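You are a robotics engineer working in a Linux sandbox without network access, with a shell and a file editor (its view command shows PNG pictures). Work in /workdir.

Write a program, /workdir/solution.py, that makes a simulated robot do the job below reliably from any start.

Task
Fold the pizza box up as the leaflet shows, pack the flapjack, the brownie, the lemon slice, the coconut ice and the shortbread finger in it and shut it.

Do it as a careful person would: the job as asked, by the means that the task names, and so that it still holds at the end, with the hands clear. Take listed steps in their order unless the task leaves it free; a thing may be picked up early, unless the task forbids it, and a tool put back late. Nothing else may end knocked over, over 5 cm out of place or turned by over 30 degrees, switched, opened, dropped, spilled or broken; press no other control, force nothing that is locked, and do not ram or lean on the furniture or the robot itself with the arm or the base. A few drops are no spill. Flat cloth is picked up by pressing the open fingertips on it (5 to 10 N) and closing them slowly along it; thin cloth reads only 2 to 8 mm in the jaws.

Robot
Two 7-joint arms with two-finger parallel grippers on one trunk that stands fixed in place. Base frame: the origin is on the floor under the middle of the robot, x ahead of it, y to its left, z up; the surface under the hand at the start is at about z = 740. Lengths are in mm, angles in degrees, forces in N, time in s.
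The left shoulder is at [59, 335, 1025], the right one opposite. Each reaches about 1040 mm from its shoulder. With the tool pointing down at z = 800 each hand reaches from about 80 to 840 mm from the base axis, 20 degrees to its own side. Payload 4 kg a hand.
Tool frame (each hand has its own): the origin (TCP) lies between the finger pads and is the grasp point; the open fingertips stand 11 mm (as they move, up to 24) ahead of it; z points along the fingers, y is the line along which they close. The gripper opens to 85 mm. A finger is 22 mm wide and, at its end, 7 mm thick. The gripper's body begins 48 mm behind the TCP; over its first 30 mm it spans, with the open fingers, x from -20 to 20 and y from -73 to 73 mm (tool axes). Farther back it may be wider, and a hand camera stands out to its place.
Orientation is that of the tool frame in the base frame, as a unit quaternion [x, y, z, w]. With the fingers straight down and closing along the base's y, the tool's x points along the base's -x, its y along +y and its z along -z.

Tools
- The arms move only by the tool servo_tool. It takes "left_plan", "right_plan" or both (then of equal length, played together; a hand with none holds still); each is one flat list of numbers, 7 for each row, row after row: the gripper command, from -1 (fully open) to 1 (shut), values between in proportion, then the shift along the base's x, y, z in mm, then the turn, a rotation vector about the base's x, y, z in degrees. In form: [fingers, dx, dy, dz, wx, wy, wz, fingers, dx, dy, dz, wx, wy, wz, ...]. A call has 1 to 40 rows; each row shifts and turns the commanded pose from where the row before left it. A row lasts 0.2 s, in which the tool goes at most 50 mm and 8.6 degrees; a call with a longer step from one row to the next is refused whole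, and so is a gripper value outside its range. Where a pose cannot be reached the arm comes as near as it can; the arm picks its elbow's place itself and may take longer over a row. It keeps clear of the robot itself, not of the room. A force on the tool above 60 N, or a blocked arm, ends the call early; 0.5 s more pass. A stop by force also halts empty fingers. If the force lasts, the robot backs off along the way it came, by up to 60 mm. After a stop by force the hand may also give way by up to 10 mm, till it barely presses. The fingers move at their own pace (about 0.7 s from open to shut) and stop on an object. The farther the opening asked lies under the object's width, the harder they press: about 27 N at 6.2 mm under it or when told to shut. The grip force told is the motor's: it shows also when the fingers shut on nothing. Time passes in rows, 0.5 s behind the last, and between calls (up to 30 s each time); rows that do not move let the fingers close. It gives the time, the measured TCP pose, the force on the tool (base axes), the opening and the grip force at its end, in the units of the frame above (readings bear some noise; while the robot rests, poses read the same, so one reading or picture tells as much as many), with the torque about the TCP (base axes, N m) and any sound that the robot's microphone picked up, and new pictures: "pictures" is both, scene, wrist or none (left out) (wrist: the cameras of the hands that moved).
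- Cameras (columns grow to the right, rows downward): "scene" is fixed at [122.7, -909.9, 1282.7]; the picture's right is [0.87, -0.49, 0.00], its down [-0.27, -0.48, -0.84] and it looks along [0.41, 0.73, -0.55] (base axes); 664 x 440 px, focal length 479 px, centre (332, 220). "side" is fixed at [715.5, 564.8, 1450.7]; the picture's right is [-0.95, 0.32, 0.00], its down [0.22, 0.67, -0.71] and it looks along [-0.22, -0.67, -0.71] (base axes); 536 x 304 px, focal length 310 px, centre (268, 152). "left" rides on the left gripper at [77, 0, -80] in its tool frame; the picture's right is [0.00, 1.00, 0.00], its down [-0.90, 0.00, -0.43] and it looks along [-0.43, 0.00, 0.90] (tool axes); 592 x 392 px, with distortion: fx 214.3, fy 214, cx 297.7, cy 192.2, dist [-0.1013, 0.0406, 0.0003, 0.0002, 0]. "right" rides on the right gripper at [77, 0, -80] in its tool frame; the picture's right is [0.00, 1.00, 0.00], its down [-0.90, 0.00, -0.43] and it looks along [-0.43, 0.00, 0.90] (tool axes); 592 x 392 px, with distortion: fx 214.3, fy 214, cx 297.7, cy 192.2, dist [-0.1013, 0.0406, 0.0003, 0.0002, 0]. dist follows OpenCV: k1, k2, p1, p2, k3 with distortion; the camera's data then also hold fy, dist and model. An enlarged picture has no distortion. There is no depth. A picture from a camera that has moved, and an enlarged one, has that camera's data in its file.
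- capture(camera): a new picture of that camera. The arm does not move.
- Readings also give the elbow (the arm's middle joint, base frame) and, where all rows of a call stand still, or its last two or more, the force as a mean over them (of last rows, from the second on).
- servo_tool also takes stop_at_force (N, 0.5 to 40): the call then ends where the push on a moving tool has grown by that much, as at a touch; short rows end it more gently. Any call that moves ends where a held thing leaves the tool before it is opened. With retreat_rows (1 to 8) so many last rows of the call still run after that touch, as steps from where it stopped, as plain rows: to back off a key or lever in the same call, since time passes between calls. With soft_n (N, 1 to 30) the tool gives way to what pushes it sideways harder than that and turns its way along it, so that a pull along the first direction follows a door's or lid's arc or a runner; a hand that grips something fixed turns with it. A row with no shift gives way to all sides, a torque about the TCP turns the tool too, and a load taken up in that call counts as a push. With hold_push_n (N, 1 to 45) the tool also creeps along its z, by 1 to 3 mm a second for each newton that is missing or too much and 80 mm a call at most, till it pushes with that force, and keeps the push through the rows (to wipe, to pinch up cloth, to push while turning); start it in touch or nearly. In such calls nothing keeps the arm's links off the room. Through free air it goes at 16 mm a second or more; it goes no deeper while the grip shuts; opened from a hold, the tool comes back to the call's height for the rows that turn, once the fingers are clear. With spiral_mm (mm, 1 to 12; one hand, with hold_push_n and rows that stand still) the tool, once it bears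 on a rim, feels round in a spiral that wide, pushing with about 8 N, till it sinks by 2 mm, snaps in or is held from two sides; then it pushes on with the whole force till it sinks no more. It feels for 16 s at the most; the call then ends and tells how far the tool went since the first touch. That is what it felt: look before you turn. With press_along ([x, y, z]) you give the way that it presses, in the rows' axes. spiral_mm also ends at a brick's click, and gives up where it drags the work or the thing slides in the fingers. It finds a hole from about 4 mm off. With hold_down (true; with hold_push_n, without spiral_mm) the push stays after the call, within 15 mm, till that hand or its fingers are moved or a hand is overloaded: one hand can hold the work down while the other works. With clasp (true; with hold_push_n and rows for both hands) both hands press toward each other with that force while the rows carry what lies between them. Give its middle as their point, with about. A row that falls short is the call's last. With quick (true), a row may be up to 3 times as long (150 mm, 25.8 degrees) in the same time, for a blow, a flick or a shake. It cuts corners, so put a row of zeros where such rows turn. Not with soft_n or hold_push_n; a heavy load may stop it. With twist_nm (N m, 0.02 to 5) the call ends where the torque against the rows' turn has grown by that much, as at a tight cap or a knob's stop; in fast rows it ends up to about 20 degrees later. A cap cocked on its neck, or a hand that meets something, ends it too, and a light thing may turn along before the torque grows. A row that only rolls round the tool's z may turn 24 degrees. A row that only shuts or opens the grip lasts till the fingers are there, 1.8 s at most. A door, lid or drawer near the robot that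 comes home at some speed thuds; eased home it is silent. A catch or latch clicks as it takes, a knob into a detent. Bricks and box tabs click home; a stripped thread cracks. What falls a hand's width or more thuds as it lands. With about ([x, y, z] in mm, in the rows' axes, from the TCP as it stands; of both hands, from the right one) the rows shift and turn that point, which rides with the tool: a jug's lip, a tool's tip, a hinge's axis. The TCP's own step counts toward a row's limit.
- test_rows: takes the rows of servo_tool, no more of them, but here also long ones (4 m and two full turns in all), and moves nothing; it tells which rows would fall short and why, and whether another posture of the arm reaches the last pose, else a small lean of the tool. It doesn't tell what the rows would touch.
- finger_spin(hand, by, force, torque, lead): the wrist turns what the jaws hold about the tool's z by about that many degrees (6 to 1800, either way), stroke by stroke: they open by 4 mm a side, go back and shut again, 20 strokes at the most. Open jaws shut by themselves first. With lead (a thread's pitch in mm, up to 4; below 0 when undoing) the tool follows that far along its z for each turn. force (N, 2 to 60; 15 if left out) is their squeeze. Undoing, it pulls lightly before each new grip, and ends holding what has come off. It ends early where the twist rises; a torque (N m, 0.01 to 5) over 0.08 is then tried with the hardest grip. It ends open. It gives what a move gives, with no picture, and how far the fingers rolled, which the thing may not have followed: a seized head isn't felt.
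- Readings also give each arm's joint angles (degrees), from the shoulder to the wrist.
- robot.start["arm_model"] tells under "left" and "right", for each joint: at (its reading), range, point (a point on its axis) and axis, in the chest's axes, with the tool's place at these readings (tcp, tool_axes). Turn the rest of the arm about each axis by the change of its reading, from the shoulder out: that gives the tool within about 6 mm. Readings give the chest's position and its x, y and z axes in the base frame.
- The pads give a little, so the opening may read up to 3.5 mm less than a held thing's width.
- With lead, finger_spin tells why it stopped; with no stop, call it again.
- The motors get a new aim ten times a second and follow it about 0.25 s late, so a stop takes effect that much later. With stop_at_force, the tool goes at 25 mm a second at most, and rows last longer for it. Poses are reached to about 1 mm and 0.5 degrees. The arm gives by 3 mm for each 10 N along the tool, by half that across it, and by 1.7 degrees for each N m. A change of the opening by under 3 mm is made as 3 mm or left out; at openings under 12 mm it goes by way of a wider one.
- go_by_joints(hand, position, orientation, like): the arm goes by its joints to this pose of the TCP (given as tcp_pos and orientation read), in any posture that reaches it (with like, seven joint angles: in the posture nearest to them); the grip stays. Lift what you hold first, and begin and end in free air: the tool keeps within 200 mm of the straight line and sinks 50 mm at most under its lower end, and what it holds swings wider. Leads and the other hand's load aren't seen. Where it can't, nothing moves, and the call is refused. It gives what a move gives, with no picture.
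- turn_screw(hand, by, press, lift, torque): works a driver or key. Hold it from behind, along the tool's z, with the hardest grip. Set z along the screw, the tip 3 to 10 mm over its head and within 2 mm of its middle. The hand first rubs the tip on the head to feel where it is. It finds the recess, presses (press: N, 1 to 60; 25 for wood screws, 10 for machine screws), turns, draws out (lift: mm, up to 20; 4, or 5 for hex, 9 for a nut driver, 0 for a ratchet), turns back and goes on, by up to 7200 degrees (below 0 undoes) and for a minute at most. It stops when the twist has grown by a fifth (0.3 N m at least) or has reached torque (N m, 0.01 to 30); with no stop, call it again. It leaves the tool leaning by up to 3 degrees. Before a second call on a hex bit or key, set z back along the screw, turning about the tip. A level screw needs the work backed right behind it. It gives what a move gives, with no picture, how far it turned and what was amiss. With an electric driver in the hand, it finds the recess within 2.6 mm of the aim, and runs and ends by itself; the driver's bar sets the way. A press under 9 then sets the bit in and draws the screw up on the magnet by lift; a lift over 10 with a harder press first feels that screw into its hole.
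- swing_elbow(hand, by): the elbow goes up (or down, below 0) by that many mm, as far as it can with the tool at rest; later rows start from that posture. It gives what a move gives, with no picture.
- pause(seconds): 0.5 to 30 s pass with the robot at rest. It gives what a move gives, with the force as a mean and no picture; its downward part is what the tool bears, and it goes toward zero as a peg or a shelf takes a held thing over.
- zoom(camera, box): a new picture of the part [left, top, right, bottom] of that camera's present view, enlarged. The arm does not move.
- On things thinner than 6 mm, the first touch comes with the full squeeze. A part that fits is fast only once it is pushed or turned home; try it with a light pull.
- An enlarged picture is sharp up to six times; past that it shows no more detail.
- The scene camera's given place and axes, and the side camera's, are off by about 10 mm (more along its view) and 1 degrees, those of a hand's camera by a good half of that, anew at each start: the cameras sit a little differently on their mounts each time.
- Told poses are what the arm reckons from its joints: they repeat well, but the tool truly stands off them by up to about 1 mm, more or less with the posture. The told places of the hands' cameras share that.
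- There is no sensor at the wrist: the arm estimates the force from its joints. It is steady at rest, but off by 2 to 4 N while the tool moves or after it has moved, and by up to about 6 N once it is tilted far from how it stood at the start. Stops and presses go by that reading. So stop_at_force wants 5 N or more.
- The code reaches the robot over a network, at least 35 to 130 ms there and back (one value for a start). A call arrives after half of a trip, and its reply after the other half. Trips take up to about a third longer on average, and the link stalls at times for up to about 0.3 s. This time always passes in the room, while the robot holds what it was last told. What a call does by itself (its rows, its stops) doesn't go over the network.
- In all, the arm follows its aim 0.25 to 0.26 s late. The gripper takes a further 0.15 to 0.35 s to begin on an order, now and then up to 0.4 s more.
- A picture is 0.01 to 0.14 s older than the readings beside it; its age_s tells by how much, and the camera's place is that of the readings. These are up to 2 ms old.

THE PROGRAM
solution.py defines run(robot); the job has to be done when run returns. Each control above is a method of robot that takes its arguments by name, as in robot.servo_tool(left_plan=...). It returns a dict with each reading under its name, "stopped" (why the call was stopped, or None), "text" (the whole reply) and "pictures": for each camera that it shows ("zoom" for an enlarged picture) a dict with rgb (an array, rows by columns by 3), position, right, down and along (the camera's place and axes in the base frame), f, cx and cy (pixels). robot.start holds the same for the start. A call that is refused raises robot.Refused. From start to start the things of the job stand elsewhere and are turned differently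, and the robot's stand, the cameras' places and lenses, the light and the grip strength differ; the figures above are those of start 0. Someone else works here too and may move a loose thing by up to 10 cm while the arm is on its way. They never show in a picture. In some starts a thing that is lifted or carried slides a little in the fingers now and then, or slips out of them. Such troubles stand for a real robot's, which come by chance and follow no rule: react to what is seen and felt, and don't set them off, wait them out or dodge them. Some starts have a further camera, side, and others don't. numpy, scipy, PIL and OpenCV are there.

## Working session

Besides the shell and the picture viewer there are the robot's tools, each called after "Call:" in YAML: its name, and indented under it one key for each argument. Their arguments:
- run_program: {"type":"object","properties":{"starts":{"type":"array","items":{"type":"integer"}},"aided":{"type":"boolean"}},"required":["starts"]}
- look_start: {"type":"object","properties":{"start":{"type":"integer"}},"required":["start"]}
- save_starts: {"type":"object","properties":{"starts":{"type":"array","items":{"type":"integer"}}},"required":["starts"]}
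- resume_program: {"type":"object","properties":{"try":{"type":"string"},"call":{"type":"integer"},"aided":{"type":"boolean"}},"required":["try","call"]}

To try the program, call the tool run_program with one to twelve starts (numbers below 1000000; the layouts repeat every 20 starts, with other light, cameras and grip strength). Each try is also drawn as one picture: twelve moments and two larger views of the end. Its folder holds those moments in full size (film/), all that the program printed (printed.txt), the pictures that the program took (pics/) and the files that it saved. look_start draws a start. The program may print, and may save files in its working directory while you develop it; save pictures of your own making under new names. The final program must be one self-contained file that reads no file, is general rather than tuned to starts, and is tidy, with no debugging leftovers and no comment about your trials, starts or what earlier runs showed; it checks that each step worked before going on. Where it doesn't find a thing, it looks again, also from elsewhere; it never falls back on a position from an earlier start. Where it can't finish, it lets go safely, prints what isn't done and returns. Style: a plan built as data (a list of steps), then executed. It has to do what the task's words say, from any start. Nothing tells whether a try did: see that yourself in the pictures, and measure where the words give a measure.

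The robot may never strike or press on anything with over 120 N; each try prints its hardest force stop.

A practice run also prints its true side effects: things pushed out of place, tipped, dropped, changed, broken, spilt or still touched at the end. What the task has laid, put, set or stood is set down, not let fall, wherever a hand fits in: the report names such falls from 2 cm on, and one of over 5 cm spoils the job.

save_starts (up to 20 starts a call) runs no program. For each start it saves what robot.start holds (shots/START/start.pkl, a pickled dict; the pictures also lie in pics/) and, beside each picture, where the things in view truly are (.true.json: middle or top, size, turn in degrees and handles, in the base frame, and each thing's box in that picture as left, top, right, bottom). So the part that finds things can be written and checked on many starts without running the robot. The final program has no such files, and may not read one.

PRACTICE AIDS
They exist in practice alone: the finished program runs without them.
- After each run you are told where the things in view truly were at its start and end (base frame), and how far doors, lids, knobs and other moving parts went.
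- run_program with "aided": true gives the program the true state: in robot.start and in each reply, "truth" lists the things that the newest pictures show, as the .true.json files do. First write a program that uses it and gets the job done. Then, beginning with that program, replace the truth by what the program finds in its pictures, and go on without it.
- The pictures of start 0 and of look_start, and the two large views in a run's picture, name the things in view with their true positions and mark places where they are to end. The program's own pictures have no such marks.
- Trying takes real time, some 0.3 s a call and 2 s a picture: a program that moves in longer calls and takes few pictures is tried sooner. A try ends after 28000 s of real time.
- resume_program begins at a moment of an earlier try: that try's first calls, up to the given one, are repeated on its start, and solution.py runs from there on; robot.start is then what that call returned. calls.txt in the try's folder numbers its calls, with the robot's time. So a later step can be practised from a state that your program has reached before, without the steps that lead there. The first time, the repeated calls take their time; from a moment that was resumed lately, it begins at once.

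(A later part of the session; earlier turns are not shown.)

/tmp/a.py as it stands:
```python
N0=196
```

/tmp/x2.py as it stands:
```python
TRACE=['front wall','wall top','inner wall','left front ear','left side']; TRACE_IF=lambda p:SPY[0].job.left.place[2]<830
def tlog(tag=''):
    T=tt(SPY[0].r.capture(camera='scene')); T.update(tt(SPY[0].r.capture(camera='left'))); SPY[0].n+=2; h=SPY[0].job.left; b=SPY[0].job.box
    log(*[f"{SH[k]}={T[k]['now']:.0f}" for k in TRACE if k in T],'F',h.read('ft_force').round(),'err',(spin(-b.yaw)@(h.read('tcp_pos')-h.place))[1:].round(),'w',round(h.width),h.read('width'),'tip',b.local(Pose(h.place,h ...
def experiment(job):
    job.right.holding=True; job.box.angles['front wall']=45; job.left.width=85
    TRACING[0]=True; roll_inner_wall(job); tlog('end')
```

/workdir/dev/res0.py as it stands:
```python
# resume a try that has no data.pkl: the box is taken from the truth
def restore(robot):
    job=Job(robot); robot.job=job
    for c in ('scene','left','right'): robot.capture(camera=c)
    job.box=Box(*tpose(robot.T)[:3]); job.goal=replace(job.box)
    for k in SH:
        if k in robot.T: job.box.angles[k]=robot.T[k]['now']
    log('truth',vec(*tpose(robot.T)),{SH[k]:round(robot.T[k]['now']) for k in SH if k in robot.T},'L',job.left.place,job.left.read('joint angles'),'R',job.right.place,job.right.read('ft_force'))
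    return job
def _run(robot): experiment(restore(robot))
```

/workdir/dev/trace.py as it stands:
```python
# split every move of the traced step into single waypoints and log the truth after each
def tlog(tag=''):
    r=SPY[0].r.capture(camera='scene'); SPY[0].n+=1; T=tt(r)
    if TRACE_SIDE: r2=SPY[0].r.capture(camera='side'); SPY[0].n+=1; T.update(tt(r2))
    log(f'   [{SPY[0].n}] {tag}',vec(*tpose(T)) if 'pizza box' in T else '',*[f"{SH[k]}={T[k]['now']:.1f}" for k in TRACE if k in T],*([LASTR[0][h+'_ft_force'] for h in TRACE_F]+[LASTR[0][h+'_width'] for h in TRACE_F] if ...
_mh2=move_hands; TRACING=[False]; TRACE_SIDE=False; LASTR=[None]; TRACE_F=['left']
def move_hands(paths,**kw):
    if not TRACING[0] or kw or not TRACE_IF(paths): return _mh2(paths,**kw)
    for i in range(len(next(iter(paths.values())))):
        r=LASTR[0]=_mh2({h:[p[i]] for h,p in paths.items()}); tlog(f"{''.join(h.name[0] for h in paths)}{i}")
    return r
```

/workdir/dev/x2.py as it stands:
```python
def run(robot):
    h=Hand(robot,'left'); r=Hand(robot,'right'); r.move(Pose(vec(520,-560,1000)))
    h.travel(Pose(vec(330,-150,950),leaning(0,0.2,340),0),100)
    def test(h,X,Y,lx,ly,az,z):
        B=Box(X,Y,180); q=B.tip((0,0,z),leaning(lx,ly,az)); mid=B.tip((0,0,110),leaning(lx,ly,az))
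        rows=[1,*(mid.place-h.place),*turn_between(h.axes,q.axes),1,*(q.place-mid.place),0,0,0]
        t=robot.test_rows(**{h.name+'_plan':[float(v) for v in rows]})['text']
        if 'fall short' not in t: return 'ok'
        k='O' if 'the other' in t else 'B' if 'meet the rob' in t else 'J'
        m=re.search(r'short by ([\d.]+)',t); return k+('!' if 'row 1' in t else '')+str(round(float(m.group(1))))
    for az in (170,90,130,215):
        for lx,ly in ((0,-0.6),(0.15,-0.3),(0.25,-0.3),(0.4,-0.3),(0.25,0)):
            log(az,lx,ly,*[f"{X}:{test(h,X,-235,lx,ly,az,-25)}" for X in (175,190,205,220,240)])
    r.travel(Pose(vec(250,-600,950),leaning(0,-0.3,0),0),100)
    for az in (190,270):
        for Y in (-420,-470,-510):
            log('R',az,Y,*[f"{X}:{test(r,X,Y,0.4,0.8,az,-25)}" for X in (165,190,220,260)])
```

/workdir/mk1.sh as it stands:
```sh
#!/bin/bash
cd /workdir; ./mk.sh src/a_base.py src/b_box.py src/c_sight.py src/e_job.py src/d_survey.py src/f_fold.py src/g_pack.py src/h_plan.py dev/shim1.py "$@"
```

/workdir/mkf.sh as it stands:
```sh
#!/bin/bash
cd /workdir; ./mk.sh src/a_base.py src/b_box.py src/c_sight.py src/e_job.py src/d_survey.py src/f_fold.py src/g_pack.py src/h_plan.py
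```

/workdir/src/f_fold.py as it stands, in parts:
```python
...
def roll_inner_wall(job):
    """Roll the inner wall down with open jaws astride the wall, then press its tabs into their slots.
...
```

```bash
cd /workdir; cut -c1-130 runs/088_start35/log.txt; cat > /tmp/x2b.py <<'E'
def experiment(job):
    job.right.holding=True; job.box.angles['front wall']=45; job.left.width=85
    TRACING[0]=True; roll_inner_wall(job); tlog('end')
E
echo "N0=220" >/tmp/a.py; ./mk1.sh /tmp/a.py dev/res0.py dev/trace.py /tmp/x2.py
```

```text
raise the right side @56 j3 -22 -30
   MISS
   [73] box 345,-288/178.8 d=[-0. -0.  0.] q=345/0.99  RS=1(0)
   [82] box 346,-288/178.6 d=[ 1. -1. -0.] q=306/0.97  RS=48(48)
break the far creases @82 j3 -24 -33
   [110] box 348,-287/178.1 d=[ 2.  1. -0.] q=872/0.96  RS=48 LS=23 LW=20
set the right side upright @110 j3 -23 -29
   [122] gap 139 links (6, 6) j3 -14.5 -32.7
   [122] off left 10/1 [ 68.  47. -14.  98.  66.  29. -42.] [-6.3  5.9 14.2]
   [123] gap 137 links (6, 6) j3 -14.3 -32.7
   [126] box 349,-288/178.2 d=[ 0. -1.  0.] q=205/0.98  RS=81(85)
end 126 198.4 real 182
```

Call:
resume_program:
  try: "080_start32"
  call: 220
  aided: true

```text
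start 32: the program ran to its end; ended at 426 s after 56 calls; force stops 0; side effects: wj box is still touched; picture: runs/089_start32/film.png
truly, at the start (base frame, mm): pizza box middle [480.0, -235.0, 741.0], turned 178.0 degrees; flapjack middle [657.0, 53.0, 749.0], turned 13.0 degrees; pizza box inside top [480.0, -237.0, 743.0], turned 178.0 degrees; brownie middle [453.0, 40.0, 750.0], turned 95.0 degrees; lemon slice middle [566.0, 110.0, 750.0], turned -98.0 degrees; coconut ice middle [386.0, 58.0, 750.0], turned -154.0 degrees; shortbread finger middle [538.0, 38.0, 748.0], turned -163.0 degrees; pizza box left side middle [595.0, -239.0, 741.0], turned to 0.0 degrees (shut 90.0, open 0.0); pizza box left back ear middle [591.0, -359.0, 741.0], turned to 0.0 degrees (shut 90.0, open 0.0); pizza box back wall middle [476.0, -356.0, 741.0], turned to -0.0 degrees (shut 90.0, open 0.0); pizza box left front ear middle [599.0, -117.0, 741.0], turned to -0.0 degrees (shut 90.0, open 0.0); pizza box front wall middle [483.0, -115.0, 741.0], turned to -0.0 degrees (shut 90.0, open 0.0); pizza box wall top middle [484.0, -87.0, 741.0], turned to -0.0 degrees (shut 90.0, open 0.0); pizza box right side middle [364.0, -232.0, 741.0], turned to 0.0 degrees (shut 90.0, open 0.0); pizza box inner wall middle [485.0, -60.0, 741.0], turned to 0.0 degrees (shut 90.0, open 0.0); pizza box right back ear middle [360.0, -352.0, 741.0], turned to 0.0 degrees (shut 90.0, open 0.0)
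truly, at the end (base frame, mm): pizza box middle [374.0, -283.0, 741.0], turned 180.0 degrees; flapjack middle [657.0, 53.0, 749.0], turned 13.0 degrees; pizza box inside top [374.0, -285.0, 743.0], turned 180.0 degrees; brownie middle [453.0, 40.0, 750.0], turned 95.0 degrees; lemon slice middle [566.0, 110.0, 750.0], turned -98.0 degrees; coconut ice middle [386.0, 58.0, 750.0], turned -154.0 degrees; shortbread finger middle [538.0, 38.0, 748.0], turned -163.0 degrees; pizza box inner wall middle [375.0, -176.0, 795.0], turned to 71.0 degrees (shut 90.0, open 0.0); pizza box wall top middle [375.0, -155.0, 781.0], turned to 34.2 degrees (shut 90.0, open 0.0); pizza box left back ear middle [440.0, -380.0, 767.0], turned to 82.2 degrees (shut 90.0, open 0.0); pizza box back wall middle [374.0, -404.0, 741.0], turned to 0.0 degrees (shut 90.0, open 0.0); pizza box front wall middle [375.0, -171.0, 760.0], turned to 49.2 degrees (shut 90.0, open 0.0); pizza box right back ear middle [308.0, -381.0, 767.0], turned to 80.7 degrees (shut 90.0, open 0.0); pizza box right front ear middle [310.0, -187.0, 767.0], turned to 83.9 degrees (shut 90.0, open 0.0); pizza box left side middle [467.0, -283.0, 766.0], turned to 87.2 degrees (shut 90.0, open 0.0); pizza box left front ear middle [438.0, -187.0, 767.0], turned to 84.8 degrees (shut 90.0, open 0.0)
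truly, parts that move: pizza box left side turns from 90 (shut) to 0 (open) degrees: 0 at the start, 0 to 90.3 on the way, 87.2 at the end; pizza box left back ear turns from 90 (shut) to 0 (open) degrees: 0 at the start, 0 to 82.2 on the way, 82.2 at the end; pizza box back wall turns from 90 (shut) to 0 (open) degrees: -0 at the start, -0 to -0 on the way, 0 at the end; pizza box left front ear turns from 90 (shut) to 0 (open) degrees: -0 at the start, -0 to 97 on the way, 84.8 at the end; pizza box front wall turns from 90 (shut) to 0 (open) degrees: -0 at the start, -0 to 91 on the way, 49.2 at the end; pizza box wall top turns from 90 (shut) to 0 (open) degrees: -0 at the start, -0 to 64.2 on the way, 34.2 at the end; pizza box right side turns from 90 (shut) to 0 (open) degrees: 0 at the start, 0 to 86.2 on the way, 86.2 at the end; pizza box inner wall turns from 90 (shut) to 0 (open) degrees: 0 at the start, 0 to 121.1 on the way, 71 at the end
```

```bash
cd /workdir; grep -v "gap" runs/089_start32/log.txt | cut -c1-140
```

```text
truth [ 374. -283.  180.    0.] {'RS': 86, 'LS': 87, 'RF': 84, 'LF': 85, 'RB': 81, 'LB': 82, 'FW': 48, 'IW': 69, 'BW': 0} L [ 357.9 -131.1 1
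FW=49 WT=34 IW=69 LF=85 LS=87 F [-1.  0.  0.] err [ 0. -1.] w 40 40.3 tip [-117.   58.]
FW=87 WT=34 IW=69 LF=89 LS=86 F [-1.  3.  2.] err [ 0. -0.] w 40 40.3 tip [-86.  56.]
FW=78 WT=34 IW=69 LF=88 LS=86 F [-1.  1.  1.] err [-0. -0.] w 37 37.8 tip [-90.  43.]
FW=81 WT=38 IW=78 LF=88 LS=86 F [-0. -0.  3.] err [1. 1.] w 35 34.9 tip [-90.  34.]
FW=84 WT=43 IW=89 LF=89 LS=88 F [-1. -0.  2.] err [1. 1.] w 32 32.3 tip [-88.  30.]
FW=85 WT=45 IW=95 LF=89 LS=88 F [-1. -1.  3.] err [1. 1.] w 29 29.4 tip [-86.  25.]
FW=88 WT=46 IW=107 LF=89 LS=89 F [ 0. -2.  4.] err [0. 2.] w 24 22.7 tip [-88.  22.]
FW=87 WT=48 IW=102 LF=89 LS=89 F [ 1. -1.  2.] err [0. 0.] w 30 29.4 tip [-84.  15.]
FW=86 WT=46 IW=97 LF=89 LS=89 F [-0. -1.  1.] err [0. 0.] w 36 35.8 tip [-81.   9.]
FW=88 WT=38 IW=116 LF=90 LS=89 F [ 1. -6.  0.] err [ 1. -2.] w 26 26.9 tip [-86.  10.]
FW=90 WT=47 IW=120 LF=90 LS=89 F [ 0. -4. -2.] err [1. 0.] w 18 17.9 tip [-90.  10.]
FW=91 WT=58 IW=121 LF=90 LS=89 F [ 3. -4. -3.] err [ 0. -1.] w 0 9.3 tip [-93.  12.]
FW=91 WT=59 IW=121 LF=90 LS=89 F [ 3. -4. -3.] err [ 0. -1.] w 0 9.3 tip [-93.  12.]
FW=88 WT=51 IW=106 LF=90 LS=89 F [ 1. -3.  2.] err [ 0. -0.] w 40 40.0 tip [-93.  14.]
FW=52 WT=34 IW=71 LF=85 LS=87 F [ 1. -1.  1.] err [-1.  1.] w 40 40.0 tip [-93.  84.]
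FW=49 WT=34 IW=71 LF=85 LS=87 F [ 0. -1. -1.] err [0. 0.] w 0 0.0 tip [-93.  78.]
end 276 426.1 real 82
```

```bash
cd /workdir; ./mkf.sh; cp solution.py keep/final_090.py; awk 'length>120' solution.py | wc -l; python -m pyflakes solution.py 2>&1 | head; python -c "import solution"; grep -n "truth\|log(\|pickle\|open(" solution.py | grep -v "np.log" | head
```

```text
0
python3.13: No module named pyflakes
```

Call:
run_program:
  starts: [52,55,66,57,58,42,43,44,45,47,49,60]

```text
start 52: the program ran to its end; ended at 779 s after 452 calls; force stops 0; side effects: none; picture: runs/090_start52/film.png
truly, at the start (base frame, mm): pizza box middle [480.0, -235.0, 741.0], turned 178.0 degrees; flapjack middle [657.0, 53.0, 749.0], turned 13.0 degrees; pizza box inside top [480.0, -237.0, 743.0], turned 178.0 degrees; brownie middle [453.0, 40.0, 750.0], turned 95.0 degrees; lemon slice middle [566.0, 110.0, 750.0], turned -98.0 degrees; coconut ice middle [386.0, 58.0, 750.0], turned -154.0 degrees; shortbread finger middle [538.0, 38.0, 748.0], turned -163.0 degrees; pizza box left side middle [595.0, -239.0, 741.0], turned to 0.0 degrees (shut 90.0, open 0.0); pizza box front wall middle [483.0, -115.0, 741.0], turned to -0.0 degrees (shut 90.0, open 0.0); pizza box back wall middle [476.0, -356.0, 741.0], turned to -0.0 degrees (shut 90.0, open 0.0); pizza box right side middle [364.0, -232.0, 741.0], turned to 0.0 degrees (shut 90.0, open 0.0); pizza box wall top middle [484.0, -87.0, 741.0], turned to -0.0 degrees (shut 90.0, open 0.0); pizza box left front ear middle [599.0, -117.0, 741.0], turned to -0.0 degrees (shut 90.0, open 0.0); pizza box left back ear middle [591.0, -359.0, 741.0], turned to 0.0 degrees (shut 90.0, open 0.0);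 pizza box inner wall middle [485.0, -60.0, 741.0], turned to 0.0 degrees (shut 90.0, open 0.0); pizza box right front ear middle [368.0, -109.0, 741.0], turned to -0.0 degrees (shut 90.0, open 0.0)
truly, at the end (base frame, mm): pizza box middle [457.0, -118.0, 741.0], turned 165.0 degrees; flapjack middle [481.0, -168.0, 752.0], turned -105.0 degrees; pizza box inside top [456.0, -120.0, 743.0], turned 165.0 degrees; brownie middle [409.0, -162.0, 753.0], turned 76.0 degrees; lemon slice middle [501.0, -94.0, 753.0], turned -105.0 degrees; coconut ice middle [436.0, -58.0, 753.0], turned 165.0 degrees; shortbread finger middle [422.0, -108.0, 751.0], turned 165.0 degrees; pizza box wall top middle [480.0, -28.0, 790.0], turned to 80.8 degrees (shut 90.0, open 0.0); pizza box front wall middle [481.0, -25.0, 766.0], turned to 89.5 degrees (shut 90.0, open 0.0); pizza box inner wall middle [479.0, -31.0, 767.0], turned to 98.2 degrees (shut 90.0, open 0.0); pizza box right front ear middle [420.0, -12.0, 766.0], turned to 89.6 degrees (shut 90.0, open 0.0); pizza box lid flap middle [477.0, -39.0, 765.0], turned to 102.9 degrees (shut 90.0, open 0.0); pizza box back wall middle [432.0, -211.0, 766.0], turned to 90.7 degrees (shut 90.0, open 0.0); pizza box right back ear middle [371.0, -189.0, 766.0], turned to 97.4 degrees (shut 90.0, open 0.0); pizza box left front ear middle [540.0, -44.0, 766.0], turned to 89.6 degrees (shut 90.0, open 0.0); pizza box left back ear middle [496.0, -222.0, 766.0], turned to 96.1 degrees (shut 90.0, open 0.0)
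truly, parts that move: pizza box left side turns from 90 (shut) to 0 (open) degrees: 0 at the start, -0.1 to 146.5 on the way, 89.8 at the end; pizza box front wall turns from 90 (shut) to 0 (open) degrees: -0 at the start, -0 to 92.4 on the way, 89.5 at the end; pizza box back wall turns from 90 (shut) to 0 (open) degrees: -0 at the start, -0 to 90.7 on the way, 90.7 at the end; pizza box right side turns from 90 (shut) to 0 (open) degrees: 0 at the start, 0 to 145.5 on the way, 89.6 at the end; pizza box wall top turns from 90 (shut) to 0 (open) degrees: -0 at the start, -0 to 98.5 on the way, 80.8 at the end; pizza box left front ear turns from 90 (shut) to 0 (open) degrees: -0 at the start, -27.9 to 147.6 on the way, 89.6 at the end; pizza box left back ear turns from 90 (shut) to 0 (open) degrees: 0 at the start, -27.9 to 163.4 on the way, 96.1 at the end; pizza box inner wall turns from 90 (shut) to 0 (open) degrees: 0 at the start, 0 to 108.3 on the way, 98.2 at the end
The box is folded, packed and shut.

start 55: the program ran to its end; ended at 796 s after 456 calls; force stops 0; side effects: none; picture: runs/090_start55/film.png
truly, at the start (base frame, mm): pizza box middle [373.0, -193.0, 741.0], turned 172.0 degrees; flapjack middle [510.0, 217.0, 749.0], turned -74.0 degrees; pizza box inside top [373.0, -194.0, 743.0], turned 172.0 degrees; brownie middle [353.0, 148.0, 750.0], turned 162.0 degrees; lemon slice middle [477.0, 137.0, 750.0], turned 165.0 degrees; coconut ice middle [295.0, 220.0, 750.0], turned -87.0 degrees; shortbread finger middle [414.0, 230.0, 748.0], turned 81.0 degrees; pizza box left side middle [487.0, -210.0, 741.0], turned to 0.0 degrees (shut 90.0, open 0.0); pizza box left front ear middle [505.0, -89.0, 741.0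], turned to -0.0 degrees (shut 90.0, open 0.0); pizza box front wall middle [391.0, -73.0, 741.0], turned to -0.0 degrees (shut 90.0, open 0.0); pizza box left back ear middle [469.0, -329.0, 741.0], turned to 0.0 degrees (shut 90.0, open 0.0); box leaflet middle [726.0, -317.0, 873.0], turned -103.0 degrees; pizza box wall top middle [395.0, -46.0, 741.0], turned to -0.0 degrees (shut 90.0, open 0.0); pizza box inner wall middle [399.0, -20.0, 741.0], turned to 0.0 degrees (shut 90.0, open 0.0); pizza box back wall middle [355.0, -312.0, 741.0], turned to -0.0 degrees (shut 90.0, open 0.0); pizza box right side middle [259.0, -176.0, 741.0], turned to 0.0 degrees (shut 90.0, open 0.0)
truly, at the end (base frame, mm): pizza box middle [456.0, -117.0, 741.0], turned 164.0 degrees; flapjack middle [481.0, -166.0, 752.0], turned -106.0 degrees; pizza box inside top [456.0, -119.0, 743.0], turned 164.0 degrees; brownie middle [407.0, -159.0, 753.0], turned 165.0 degrees; lemon slice middle [501.0, -94.0, 753.0], turned 75.0 degrees; coconut ice middle [436.0, -58.0, 753.0], turned -16.0 degrees; shortbread finger middle [422.0, -107.0, 751.0], turned 164.0 degrees; pizza box wall top middle [481.0, -27.0, 790.0], turned to 81.3 degrees (shut 90.0, open 0.0); pizza box front wall middle [482.0, -24.0, 766.0], turned to 89.5 degrees (shut 90.0, open 0.0); pizza box inner wall middle [480.0, -31.0, 767.0], turned to 97.7 degrees (shut 90.0, open 0.0); pizza box right front ear middle [421.0, -10.0, 766.0], turned to 89.6 degrees (shut 90.0, open 0.0); pizza box lid flap middle [478.0, -38.0, 764.0], turned to 102.9 degrees (shut 90.0, open 0.0); pizza box back wall middle [430.0, -210.0, 766.0], turned to 90.7 degrees (shut 90.0, open 0.0); pizza box left front ear middle [541.0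, -44.0, 766.0], turned to 89.6 degrees (shut 90.0, open 0.0); pizza box right back ear middle [369.0, -186.0, 766.0], turned to 96.3 degrees (shut 90.0, open 0.0); pizza box lid middle [455.0, -121.0, 786.0], turned to 91.3 degrees (shut 90.0, open 0.0)
truly, parts that move: pizza box left side turns from 90 (shut) to 0 (open) degrees: 0 at the start, 0 to 146.3 on the way, 89.7 at the end; pizza box left front ear turns from 90 (shut) to 0 (open) degrees: -0 at the start, -27.9 to 149.1 on the way, 89.6 at the end; pizza box front wall turns from 90 (shut) to 0 (open) degrees: -0 at the start, -0 to 92.3 on the way, 89.5 at the end; pizza box left back ear turns from 90 (shut) to 0 (open) degrees: 0 at the start, -27.9 to 162.4 on the way, 95.4 at the end; pizza box wall top turns from 90 (shut) to 0 (open) degrees: -0 at the start, -0 to 98.4 on the way, 81.3 at the end; pizza box inner wall turns from 90 (shut) to 0 (open) degrees: 0 at the start, 0 to 109 on the way, 97.7 at the end; pizza box back wall turns from 90 (shut) to 0 (open) degrees: -0 at the start, -0.2 to 90.7 on the way, 90.7 at the end; pizza box right side turns from 90 (shut) to 0 (open) degrees: 0 at the start, 0 to 144.8 on the way, 89.6 at the end
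The box is folded, packed and shut.

start 66: the program ran to its end; ended at 786 s after 445 calls; force stops 0; side effects: none; picture: runs/090_start66/film.png
truly, at the start (base frame, mm): pizza box middle [360.0, -161.0, 741.0], turned -163.0 degrees; flapjack middle [434.0, 159.0, 749.0], turned -28.0 degrees; pizza box inside top [361.0, -163.0, 743.0], turned -163.0 degrees; brownie middle [276.0, 90.0, 750.0], turned -93.0 degrees; lemon slice middle [403.0, 247.0, 750.0], turned 40.0 degrees; coconut ice middle [605.0, 200.0, 750.0], turned 29.0 degrees; shortbread finger middle [590.0, 64.0, 748.0], turned 76.0 degrees; box leaflet middle [698.0, -231.0, 873.0], turned -89.0 degrees; pizza box left back ear middle [505.0, -244.0, 741.0], turned to 0.0 degrees (shut 90.0, open 0.0); pizza box left side middle [471.0, -128.0, 741.0], turned to 0.0 degrees (shut 90.0, open 0.0); pizza box back wall middle [395.0, -277.0, 741.0], turned to -0.0 degrees (shut 90.0, open 0.0); pizza box left lid wing middle [530.0, -361.0, 741.0], turned to 0.0 degrees (shut 90.0, open 0.0); pizza box left front ear middle [436.0, -11.0, 741.0], turned to -0.0 degrees (shut 90.0, open 0.0); pizza box lid middle [427.0, -388.0, 741.0], turned to 0.0 degrees (shut 90.0, open 0.0); pizza box front wall middle [326.0, -45.0, 741.0], turned to -0.0 degrees (shut 90.0, open 0.0); pizza box wall top middle [318.0, -19.0, 741.0], turned to -0.0 degrees (shut 90.0, open 0.0)
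truly, at the end (base frame, mm): pizza box middle [463.0, -119.0, 741.0], turned 168.0 degrees; flapjack middle [492.0, -169.0, 752.0], turned -102.0 degrees; pizza box inside top [463.0, -121.0, 743.0], turned 168.0 degrees; brownie middle [417.0, -168.0, 753.0], turned -12.0 degrees; lemon slice middle [505.0, -93.0, 753.0], turned 78.0 degrees; coconut ice middle [439.0, -60.0, 753.0], turned -12.0 degrees; shortbread finger middle [428.0, -111.0, 751.0], turned 168.0 degrees; pizza box wall top middle [482.0, -28.0, 790.0], turned to 80.8 degrees (shut 90.0, open 0.0); pizza box front wall middle [483.0, -25.0, 766.0], turned to 89.5 degrees (shut 90.0, open 0.0); pizza box inner wall middle [482.0, -31.0, 767.0], turned to 98.3 degrees (shut 90.0, open 0.0); pizza box lid flap middle [480.0, -39.0, 766.0], turned to 102.4 degrees (shut 90.0, open 0.0); pizza box right front ear middle [421.0, -15.0, 766.0], turned to 89.6 degrees (shut 90.0, open 0.0); pizza box back wall middle [444.0, -214.0, 766.0], turned to 90.7 degrees (shut 90.0, open 0.0); pizza box right back ear middle [382.0, -195.0, 766.0], turned to 96.3 degrees (shut 90.0, open 0.0); pizza box left front ear middle [544.0, -41.0, 766.0], turned to 89.6 degrees (shut 90.0, open 0.0); pizza box lid middle [463.0, -124.0, 787.0], turned to 90.6 degrees (shut 90.0, open 0.0)
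truly, parts that move: pizza box left back ear turns from 90 (shut) to 0 (open) degrees: 0 at the start, -27.9 to 162.9 on the way, 95.6 at the end; pizza box left side turns from 90 (shut) to 0 (open) degrees: 0 at the start, -0.1 to 146.5 on the way, 89.4 at the end; pizza box back wall turns from 90 (shut) to 0 (open) degrees: -0 at the start, -0.2 to 90.7 on the way, 90.7 at the end; pizza box left lid wing turns from 90 (shut) to 0 (open) degrees: 0 at the start, -0.2 to 104.9 on the way, 87.7 at the end; pizza box left front ear turns from 90 (shut) to 0 (open) degrees: -0 at the start, -27.9 to 148.5 on the way, 89.6 at the end; pizza box lid turns from 90 (shut) to 0 (open) degrees: 0 at the start, -2.9 to 90.6 on the way, 90.6 at the end; pizza box front wall turns from 90 (shut) to 0 (open) degrees: -0 at the start, -0 to 92.5 on the way, 89.5 at the end; pizza box wall top turns from 90 (shut) to 0 (open) degrees: -0 at the start, -0 to 97.6 on the way, 80.8 at the end
The box is folded, packed and shut.

start 57: the program ran to its end; ended at 744 s after 442 calls; force stops 0; side effects: wj flapjack was dropped, not set down; flapjack was let fall 25 cm into its place; picture: runs/090_start57/film.png
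truly, at the start (base frame, mm): pizza box middle [396.0, -184.0, 741.0], turned -179.0 degrees; flapjack middle [294.0, 90.0, 749.0], turned -89.0 degrees; pizza box inside top [396.0, -186.0, 743.0], turned -179.0 degrees; brownie middle [559.0, 271.0, 750.0], turned 154.0 degrees; lemon slice middle [491.0, 138.0, 750.0], turned 53.0 degrees; coconut ice middle [552.0, 31.0, 750.0], turned -61.0 degrees; shortbread finger middle [316.0, 230.0, 748.0], turned 95.0 degrees; pizza box left side middle [512.0, -183.0, 741.0], turned to 0.0 degrees (shut 90.0, open 0.0); pizza box left back ear middle [513.0, -303.0, 741.0], turned to 0.0 degrees (shut 90.0, open 0.0); pizza box left front ear middle [511.0, -60.0, 741.0], turned to -0.0 degrees (shut 90.0, open 0.0); pizza box back wall middle [398.0, -305.0, 741.0], turned to -0.0 degrees (shut 90.0, open 0.0); pizza box front wall middle [395.0, -63.0, 741.0], turned to -0.0 degrees (shut 90.0, open 0.0); pizza box wall top middle [395.0, -36.0, 741.0], turned to -0.0 degrees (shut 90.0, open 0.0); box leaflet middle [791.0, -171.0, 873.0], turned -88.0 degrees; pizza box inner wall middle [395.0, -9.0, 741.0], turned to 0.0 degrees (shut 90.0, open 0.0); pizza box right side middle [281.0, -185.0, 741.0], turned to 0.0 degrees (shut 90.0, open 0.0)
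truly, at the end (base frame, mm): 
truly, parts that move: pizza box left side turns from 90 (shut) to 0 (open) degrees: 0 at the start, 0 to 146.7 on the way, 89.2 at the end; pizza box left back ear turns from 90 (shut) to 0 (open) degrees: 0 at the start, -27.9 to 165.1 on the way, 96.8 at the end; pizza box left front ear turns from 90 (shut) to 0 (open) degrees: -0 at the start, -27.9 to 151.2 on the way, 89.6 at the end; pizza box back wall turns from 90 (shut) to 0 (open) degrees: -0 at the start, -0 to 22.9 on the way, 18.7 at the end; pizza box front wall turns from 90 (shut) to 0 (open) degrees: -0 at the start, -0 to 92.4 on the way, 89.5 at the end; pizza box wall top turns from 90 (shut) to 0 (open) degrees: -0 at the start, -0 to 97.6 on the way, 80.7 at the end; pizza box inner wall turns from 90 (shut) to 0 (open) degrees: 0 at the start, 0 to 108.9 on the way, 98.3 at the end; pizza box right side turns from 90 (shut) to 0 (open) degrees: 0 at the start, 0 to 144.6 on the way, 88.8 at the end
The left hand could not withdraw: stopped in row 5 (left hand): the arm was blocked (hand on the other arm); the commanded pose is now the measured one.
Could not pack the flapjack: the left hand fell short of its goal.
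Not done: pack the flapjack; pack the brownie; pack the lemon slice; pack the coconut ice; pack the shortbread finger; bring the box between the hands; shut the lid

start 58: the program ran to its end; ended at 834 s after 499 calls; force stops 0; side effects: none; picture: runs/090_start58/film.png
truly, at the start (base frame, mm): pizza box middle [403.0, -225.0, 741.0], turned 178.0 degrees; flapjack middle [342.0, 69.0, 749.0], turned -125.0 degrees; pizza box inside top [403.0, -226.0, 743.0], turned 178.0 degrees; brownie middle [510.0, 255.0, 750.0], turned -5.0 degrees; lemon slice middle [380.0, 163.0, 750.0], turned -110.0 degrees; coconut ice middle [308.0, 254.0, 750.0], turned -76.0 degrees; shortbread finger middle [484.0, 134.0, 748.0], turned 51.0 degrees; pizza box left front ear middle [523.0, -107.0, 741.0], turned to -0.0 degrees (shut 90.0, open 0.0); pizza box left side middle [518.0, -229.0, 741.0], turned to 0.0 degrees (shut 90.0, open 0.0); box leaflet middle [743.0, -140.0, 873.0], turned -96.0 degrees; pizza box front wall middle [407.0, -104.0, 741.0], turned to -0.0 degrees (shut 90.0, open 0.0); pizza box wall top middle [409.0, -76.0, 741.0], turned to -0.0 degrees (shut 90.0, open 0.0); pizza box inner wall middle [410.0, -50.0, 741.0], turned to 0.0 degrees (shut 90.0, open 0.0); pizza box left back ear middle [513.0, -349.0, 741.0], turned to 0.0 degrees (shut 90.0, open 0.0); pizza box back wall middle [398.0, -345.0, 741.0], turned to -0.0 degrees (shut 90.0, open 0.0); pizza box right front ear middle [292.0, -98.0, 741.0], turned to -0.0 degrees (shut 90.0, open 0.0)
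truly, at the end (base frame, mm): pizza box middle [461.0, -117.0, 741.0], turned 167.0 degrees; flapjack middle [488.0, -165.0, 752.0], turned -103.0 degrees; pizza box inside top [461.0, -119.0, 743.0], turned 167.0 degrees; brownie middle [415.0, -163.0, 753.0], turned -13.0 degrees; lemon slice middle [504.0, -94.0, 753.0], turned -103.0 degrees; coconut ice middle [439.0, -59.0, 753.0], turned -15.0 degrees; shortbread finger middle [429.0, -108.0, 751.0], turned 167.0 degrees; pizza box wall top middle [482.0, -26.0, 790.0], turned to 80.9 degrees (shut 90.0, open 0.0); pizza box front wall middle [483.0, -23.0, 766.0], turned to 89.5 degrees (shut 90.0, open 0.0); pizza box inner wall middle [481.0, -30.0, 767.0], turned to 98.1 degrees (shut 90.0, open 0.0); pizza box lid flap middle [480.0, -37.0, 766.0], turned to 101.7 degrees (shut 90.0, open 0.0); pizza box right front ear middle [421.0, -12.0, 766.0], turned to 89.6 degrees (shut 90.0, open 0.0); pizza box back wall middle [440.0, -211.0, 766.0], turned to 90.7 degrees (shut 90.0, open 0.0); pizza box right back ear middle [378.0, -191.0, 766.0], turned to 96.0 degrees (shut 90.0, open 0.0); pizza box left front ear middle [543.0, -40.0, 766.0], turned to 89.6 degrees (shut 90.0, open 0.0); pizza box lid middle [460.0, -122.0, 787.0], turned to 90.6 degrees (shut 90.0, open 0.0)
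truly, parts that move: pizza box left front ear turns from 90 (shut) to 0 (open) degrees: -0 at the start, -27.9 to 148.4 on the way, 89.6 at the end; pizza box left side turns from 90 (shut) to 0 (open) degrees: 0 at the start, 0 to 146.4 on the way, 89.4 at the end; pizza box front wall turns from 90 (shut) to 0 (open) degrees: -0 at the start, -0 to 92.3 on the way, 89.5 at the end; pizza box wall top turns from 90 (shut) to 0 (open) degrees: -0 at the start, -0 to 97.4 on the way, 80.9 at the end; pizza box inner wall turns from 90 (shut) to 0 (open) degrees: 0 at the start, 0 to 109.2 on the way, 98.1 at the end; pizza box left back ear turns from 90 (shut) to 0 (open) degrees: 0 at the start, -27.9 to 165.9 on the way, 97.3 at the end; pizza box back wall turns from 90 (shut) to 0 (open) degrees: -0 at the start, -0.2 to 90.7 on the way, 90.7 at the end; pizza box right front ear turns from 90 (shut) to 0 (open) degrees: -0 at the start, -25.8 to 145.5 on the way, 89.6 at the end
The box is folded, packed and shut.

start 42: the program ran to its end; ended at 776 s after 459 calls; force stops 0; side effects: none; picture: runs/090_start42/film.png
truly, at the start (base frame, mm): pizza box middle [432.0, -161.0, 741.0], turned 163.0 degrees; flapjack middle [315.0, 26.0, 749.0], turned -152.0 degrees; pizza box inside top [432.0, -162.0, 743.0], turned 163.0 degrees; brownie middle [492.0, 114.0, 750.0], turned 98.0 degrees; lemon slice middle [572.0, 176.0, 750.0], turned 33.0 degrees; coconut ice middle [593.0, 68.0, 750.0], turned 129.0 degrees; shortbread finger middle [375.0, 211.0, 748.0], turned 78.0 degrees; pizza box front wall middle [467.0, -45.0, 741.0], turned to -0.0 degrees (shut 90.0, open 0.0); pizza box wall top middle [474.0, -19.0, 741.0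], turned to -0.0 degrees (shut 90.0, open 0.0); pizza box right side middle [321.0, -128.0, 741.0], turned to 0.0 degrees (shut 90.0, open 0.0); pizza box left side middle [543.0, -194.0, 741.0], turned to 0.0 degrees (shut 90.0, open 0.0); pizza box inner wall middle [482.0, 7.0, 741.0], turned to 0.0 degrees (shut 90.0, open 0.0); pizza box right front ear middle [356.0, -11.0, 741.0], turned to -0.0 degrees (shut 90.0, open 0.0); pizza box left front ear middle [578.0, -76.0, 741.0], turned to -0.0 degrees (shut 90.0, open 0.0); pizza box back wall middle [398.0, -277.0, 741.0], turned to -0.0 degrees (shut 90.0, open 0.0); pizza box right back ear middle [287.0, -243.0, 741.0], turned to 0.0 degrees (shut 90.0, open 0.0)
truly, at the end (base frame, mm): pizza box middle [456.0, -115.0, 741.0], turned 165.0 degrees; flapjack middle [481.0, -164.0, 752.0], turned -105.0 degrees; pizza box inside top [456.0, -116.0, 743.0], turned 165.0 degrees; brownie middle [408.0, -158.0, 753.0], turned 75.0 degrees; lemon slice middle [501.0, -92.0, 753.0], turned 75.0 degrees; coconut ice middle [436.0, -55.0, 753.0], turned 164.0 degrees; shortbread finger middle [424.0, -103.0, 751.0], turned 165.0 degrees; pizza box wall top middle [481.0, -25.0, 790.0], turned to 80.8 degrees (shut 90.0, open 0.0); pizza box front wall middle [482.0, -21.0, 766.0], turned to 89.5 degrees (shut 90.0, open 0.0); pizza box inner wall middle [480.0, -28.0, 767.0], turned to 98.3 degrees (shut 90.0, open 0.0); pizza box lid flap middle [478.0, -36.0, 765.0], turned to 102.9 degrees (shut 90.0, open 0.0); pizza box right front ear middle [421.0, -8.0, 766.0], turned to 89.6 degrees (shut 90.0, open 0.0); pizza box back wall middle [431.0, -208.0, 766.0], turned to 90.7 degrees (shut 90.0, open 0.0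); pizza box left front ear middle [541.0, -41.0, 766.0], turned to 89.6 degrees (shut 90.0, open 0.0); pizza box right back ear middle [370.0, -185.0, 766.0], turned to 96.5 degrees (shut 90.0, open 0.0); pizza box left back ear middle [495.0, -219.0, 766.0], turned to 96.8 degrees (shut 90.0, open 0.0)
truly, parts that move: pizza box front wall turns from 90 (shut) to 0 (open) degrees: -0 at the start, -0 to 92.6 on the way, 89.5 at the end; pizza box wall top turns from 90 (shut) to 0 (open) degrees: -0 at the start, -0 to 97.7 on the way, 80.8 at the end; pizza box right side turns from 90 (shut) to 0 (open) degrees: 0 at the start, 0 to 145.8 on the way, 89.5 at the end; pizza box left side turns from 90 (shut) to 0 (open) degrees: 0 at the start, -0.1 to 146.5 on the way, 89.5 at the end; pizza box inner wall turns from 90 (shut) to 0 (open) degrees: 0 at the start, 0 to 108.6 on the way, 98.3 at the end; pizza box right front ear turns from 90 (shut) to 0 (open) degrees: -0 at the start, -27.2 to 144.2 on the way, 89.6 at the end; pizza box left front ear turns from 90 (shut) to 0 (open) degrees: -0 at the start, -27.9 to 150 on the way, 89.6 at the end; pizza box back wall turns from 90 (shut) to 0 (open) degrees: -0 at the start, -0.2 to 90.7 on the way, 90.7 at the end
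The box is folded, packed and shut.

start 43: the program ran to its end; ended at 768 s after 460 calls; force stops 0; side effects: none; picture: runs/090_start43/film.png
truly, at the start (base frame, mm): pizza box middle [534.0, -236.0, 741.0], turned 166.0 degrees; flapjack middle [433.0, 209.0, 749.0], turned 133.0 degrees; pizza box inside top [534.0, -237.0, 743.0], turned 166.0 degrees; brownie middle [416.0, 49.0, 750.0], turned 81.0 degrees; lemon slice middle [648.0, 91.0, 750.0], turned -141.0 degrees; coconut ice middle [353.0, -31.0, 750.0], turned 80.0 degrees; shortbread finger middle [537.0, 83.0, 748.0], turned -62.0 degrees; pizza box right side middle [422.0, -209.0, 741.0], turned to 0.0 degrees (shut 90.0, open 0.0); pizza box back wall middle [506.0, -353.0, 741.0], turned to -0.0 degrees (shut 90.0, open 0.0); pizza box right back ear middle [394.0, -325.0, 741.0], turned to 0.0 degrees (shut 90.0, open 0.0); pizza box front wall middle [563.0, -118.0, 741.0], turned to -0.0 degrees (shut 90.0, open 0.0); pizza box right front ear middle [451.0, -90.0, 741.0], turned to -0.0 degrees (shut 90.0, open 0.0); pizza box left side middle [647.0, -263.0, 741.0], turned to 0.0 degrees (shut 90.0, open 0.0); pizza box wall top middle [569.0, -92.0, 741.0], turned to -0.0 degrees (shut 90.0, open 0.0); pizza box inner wall middle [576.0, -66.0, 741.0], turned to 0.0 degrees (shut 90.0, open 0.0); pizza box left back ear middle [618.0, -380.0, 741.0], turned to 0.0 degrees (shut 90.0, open 0.0)
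truly, at the end (base frame, mm): pizza box middle [456.0, -115.0, 741.0], turned 164.0 degrees; flapjack middle [482.0, -164.0, 752.0], turned 74.0 degrees; pizza box inside top [456.0, -117.0, 743.0], turned 164.0 degrees; brownie middle [408.0, -159.0, 753.0], turned 74.0 degrees; lemon slice middle [502.0, -91.0, 753.0], turned -106.0 degrees; coconut ice middle [436.0, -55.0, 753.0], turned -16.0 degrees; shortbread finger middle [424.0, -103.0, 751.0], turned -16.0 degrees; pizza box wall top middle [481.0, -25.0, 790.0], turned to 80.5 degrees (shut 90.0, open 0.0); pizza box front wall middle [482.0, -22.0, 766.0], turned to 89.5 degrees (shut 90.0, open 0.0); pizza box inner wall middle [480.0, -28.0, 767.0], turned to 98.5 degrees (shut 90.0, open 0.0); pizza box lid flap middle [478.0, -36.0, 766.0], turned to 102.4 degrees (shut 90.0, open 0.0); pizza box right front ear middle [421.0, -8.0, 766.0], turned to 89.6 degrees (shut 90.0, open 0.0); pizza box back wall middle [430.0, -208.0, 766.0], turned to 90.7 degrees (shut 90.0, open 0.0); pizza box left front ear middle [542.0, -42.0, 766.0], turned to 89.6 degrees (shut 90.0, open 0.0); pizza box right back ear middle [370.0, -184.0, 766.0], turned to 96.4 degrees (shut 90.0, open 0.0); pizza box lid middle [455.0, -119.0, 787.0], turned to 90.8 degrees (shut 90.0, open 0.0)
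truly, parts that move: pizza box right side turns from 90 (shut) to 0 (open) degrees: 0 at the start, 0 to 144 on the way, 89.5 at the end; pizza box back wall turns from 90 (shut) to 0 (open) degrees: -0 at the start, -0.2 to 90.7 on the way, 90.7 at the end; pizza box right back ear turns from 90 (shut) to 0 (open) degrees: 0 at the start, -22.1 to 164.1 on the way, 96.4 at the end; pizza box front wall turns from 90 (shut) to 0 (open) degrees: -0 at the start, -0 to 92.5 on the way, 89.5 at the end; pizza box right front ear turns from 90 (shut) to 0 (open) degrees: -0 at the start, -22.1 to 145.8 on the way, 89.6 at the end; pizza box left side turns from 90 (shut) to 0 (open) degrees: 0 at the start, -0.1 to 146.7 on the way, 89.5 at the end; pizza box wall top turns from 90 (shut) to 0 (open) degrees: -0 at the start, -0 to 98 on the way, 80.5 at the end; pizza box inner wall turns from 90 (shut) to 0 (open) degrees: 0 at the start, 0 to 109 on the way, 98.5 at the end
The box is folded, packed and shut.

start 44: the program ran to its end; ended at 792 s after 469 calls; force stops 0; side effects: none; picture: runs/090_start44/film.png
truly, at the start (base frame, mm): pizza box middle [472.0, -356.0, 741.0], turned -167.0 degrees; flapjack middle [444.0, 73.0, 749.0], turned -97.0 degrees; pizza box inside top [473.0, -357.0, 743.0], turned -167.0 degrees; brownie middle [407.0, -17.0, 750.0], turned 64.0 degrees; lemon slice middle [608.0, -7.0, 750.0], turned 78.0 degrees; coconut ice middle [376.0, 164.0, 750.0], turned -22.0 degrees; shortbread finger middle [332.0, -23.0, 748.0], turned -123.0 degrees; pizza box back wall middle [500.0, -473.0, 741.0], turned to -0.0 degrees (shut 90.0, open 0.0); pizza box right side middle [360.0, -382.0, 741.0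], turned to 0.0 degrees (shut 90.0, open 0.0); pizza box right back ear middle [387.0, -499.0, 741.0], turned to 0.0 degrees (shut 90.0, open 0.0); pizza box left side middle [585.0, -329.0, 741.0], turned to 0.0 degrees (shut 90.0, open 0.0); pizza box left back ear middle [612.0, -447.0, 741.0], turned to 0.0 degrees (shut 90.0, open 0.0); pizza box front wall middle [445.0, -238.0, 741.0], turned to -0.0 degrees (shut 90.0, open 0.0); pizza box lid middle [526.0, -586.0, 741.0], turned to 0.0 degrees (shut 90.0, open 0.0); pizza box right front ear middle [332.0, -263.0, 741.0], turned to -0.0 degrees (shut 90.0, open 0.0); pizza box wall top middle [438.0, -212.0, 741.0], turned to -0.0 degrees (shut 90.0, open 0.0)
truly, at the end (base frame, mm): pizza box middle [458.0, -119.0, 741.0], turned 165.0 degrees; flapjack middle [480.0, -170.0, 752.0], turned -105.0 degrees; pizza box inside top [457.0, -121.0, 743.0], turned 165.0 degrees; brownie middle [406.0, -165.0, 753.0], turned -15.0 degrees; lemon slice middle [502.0, -95.0, 753.0], turned 75.0 degrees; coconut ice middle [436.0, -60.0, 753.0], turned -16.0 degrees; shortbread finger middle [423.0, -109.0, 751.0], turned -15.0 degrees; pizza box wall top middle [482.0, -29.0, 790.0], turned to 79.9 degrees (shut 90.0, open 0.0); pizza box front wall middle [483.0, -26.0, 766.0], turned to 89.5 degrees (shut 90.0, open 0.0); pizza box inner wall middle [481.0, -33.0, 767.0], turned to 99.1 degrees (shut 90.0, open 0.0); pizza box lid flap middle [479.0, -40.0, 767.0], turned to 101.7 degrees (shut 90.0, open 0.0); pizza box right front ear middle [422.0, -13.0, 766.0], turned to 89.6 degrees (shut 90.0, open 0.0); pizza box back wall middle [432.0, -212.0, 766.0], turned to 90.7 degrees (shut 90.0, open 0.0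); pizza box right back ear middle [371.0, -190.0, 766.0], turned to 95.3 degrees (shut 90.0, open 0.0); pizza box left front ear middle [543.0, -46.0, 766.0], turned to 89.6 degrees (shut 90.0, open 0.0); pizza box left back ear middle [497.0, -223.0, 766.0], turned to 97.3 degrees (shut 90.0, open 0.0)
truly, parts that move: pizza box back wall turns from 90 (shut) to 0 (open) degrees: -0 at the start, -0.1 to 90.7 on the way, 90.7 at the end; pizza box right side turns from 90 (shut) to 0 (open) degrees: 0 at the start, 0 to 142.7 on the way, 89.3 at the end; pizza box right back ear turns from 90 (shut) to 0 (open) degrees: 0 at the start, -18.4 to 162.4 on the way, 95.3 at the end; pizza box left side turns from 90 (shut) to 0 (open) degrees: 0 at the start, 0 to 145.9 on the way, 89.4 at the end; pizza box left back ear turns from 90 (shut) to 0 (open) degrees: 0 at the start, -27.4 to 165.9 on the way, 97.3 at the end; pizza box front wall turns from 90 (shut) to 0 (open) degrees: -0 at the start, -0 to 92.7 on the way, 89.5 at the end; pizza box lid turns from 90 (shut) to 0 (open) degrees: 0 at the start, -3 to 90.4 on the way, 90.4 at the end; pizza box right front ear turns from 90 (shut) to 0 (open) degrees: -0 at the start, -18.4 to 145.8 on the way, 89.6 at the end
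The box is folded, packed and shut.

start 45: the program ran to its end; ended at 765 s after 461 calls; force stops 0; side effects: none; picture: runs/090_start45/film.png
truly, at the start (base frame, mm): pizza box middle [439.0, -239.0, 741.0], turned 154.0 degrees; flapjack middle [348.0, 31.0, 749.0], turned 129.0 degrees; pizza box inside top [438.0, -241.0, 743.0], turned 154.0 degrees; brownie middle [430.0, 122.0, 750.0], turned 46.0 degrees; lemon slice middle [412.0, 227.0, 750.0], turned 147.0 degrees; coconut ice middle [311.0, -44.0, 750.0], turned 161.0 degrees; shortbread finger middle [545.0, 178.0, 748.0], turned 103.0 degrees; pizza box left side middle [543.0, -290.0, 741.0], turned to 0.0 degrees (shut 90.0, open 0.0); pizza box front wall middle [492.0, -131.0, 741.0], turned to -0.0 degrees (shut 90.0, open 0.0); pizza box left front ear middle [597.0, -180.0, 741.0], turned to -0.0 degrees (shut 90.0, open 0.0); pizza box wall top middle [505.0, -106.0, 741.0], turned to -0.0 degrees (shut 90.0, open 0.0); pizza box inner wall middle [516.0, -82.0, 741.0], turned to 0.0 degrees (shut 90.0, open 0.0); pizza box right side middle [335.0, -188.0, 741.0], turned to 0.0 degrees (shut 90.0, open 0.0); pizza box back wall middle [386.0, -348.0, 741.0], turned to -0.0 degrees (shut 90.0, open 0.0); pizza box right front ear middle [390.0, -78.0, 741.0], turned to -0.0 degrees (shut 90.0, open 0.0); pizza box left back ear middle [490.0, -398.0, 741.0], turned to 0.0 degrees (shut 90.0, open 0.0)
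truly, at the end (base frame, mm): pizza box middle [462.0, -115.0, 741.0], turned 166.0 degrees; pizza box inside top [461.0, -116.0, 743.0], turned 166.0 degrees; brownie middle [414.0, -157.0, 753.0], turned -13.0 degrees; lemon slice middle [506.0, -89.0, 753.0], turned 76.0 degrees; shortbread finger middle [429.0, -103.0, 751.0], turned 166.0 degrees; pizza box wall top middle [485.0, -24.0, 790.0], turned to 80.7 degrees (shut 90.0, open 0.0); pizza box front wall middle [486.0, -21.0, 766.0], turned to 89.5 degrees (shut 90.0, open 0.0); pizza box inner wall middle [484.0, -28.0, 767.0], turned to 98.3 degrees (shut 90.0, open 0.0); pizza box lid flap middle [482.0, -35.0, 766.0], turned to 102.4 degrees (shut 90.0, open 0.0); pizza box right front ear middle [424.0, -9.0, 766.0], turned to 89.6 degrees (shut 90.0, open 0.0); pizza box back wall middle [438.0, -208.0, 766.0], turned to 90.7 degrees (shut 90.0, open 0.0); pizza box right back ear middle [376.0, -186.0, 766.0], turned to 96.9 degrees (shut 90.0, open 0.0); pizza box left front ear middle [545.0, -40.0, 766.0], turned to 89.6 degrees (shut 90.0, open 0.0); pizza box lid middle [461.0, -119.0, 787.0], turned to 90.6 degrees (shut 90.0, open 0.0); pizza box left back ear middle [502.0, -218.0, 766.0], turned to 96.0 degrees (shut 90.0, open 0.0); pizza box right lid wing middle [376.0, -94.0, 768.0], turned to 87.7 degrees (shut 90.0, open 0.0)
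truly, parts that move: pizza box left side turns from 90 (shut) to 0 (open) degrees: 0 at the start, -0.1 to 146.5 on the way, 89.4 at the end; pizza box front wall turns from 90 (shut) to 0 (open) degrees: -0 at the start, -0 to 92.5 on the way, 89.5 at the end; pizza box left front ear turns from 90 (shut) to 0 (open) degrees: -0 at the start, -27.9 to 147.6 on the way, 89.6 at the end; pizza box wall top turns from 90 (shut) to 0 (open) degrees: -0 at the start, -0 to 97.2 on the way, 80.7 at the end; pizza box inner wall turns from 90 (shut) to 0 (open) degrees: 0 at the start, 0 to 108.8 on the way, 98.3 at the end; pizza box right side turns from 90 (shut) to 0 (open) degrees: 0 at the start, 0 to 144.7 on the way, 89.4 at the end; pizza box back wall turns from 90 (shut) to 0 (open) degrees: -0 at the start, -0 to 90.7 on the way, 90.7 at the end; pizza box right front ear turns from 90 (shut) to 0 (open) degrees: -0 at the start, -24 to 145.2 on the way, 89.6 at the end
The box is folded, packed and shut.

start 47: the program ran to its end; ended at 777 s after 463 calls; force stops 0; side effects: none; picture: runs/090_start47/film.png
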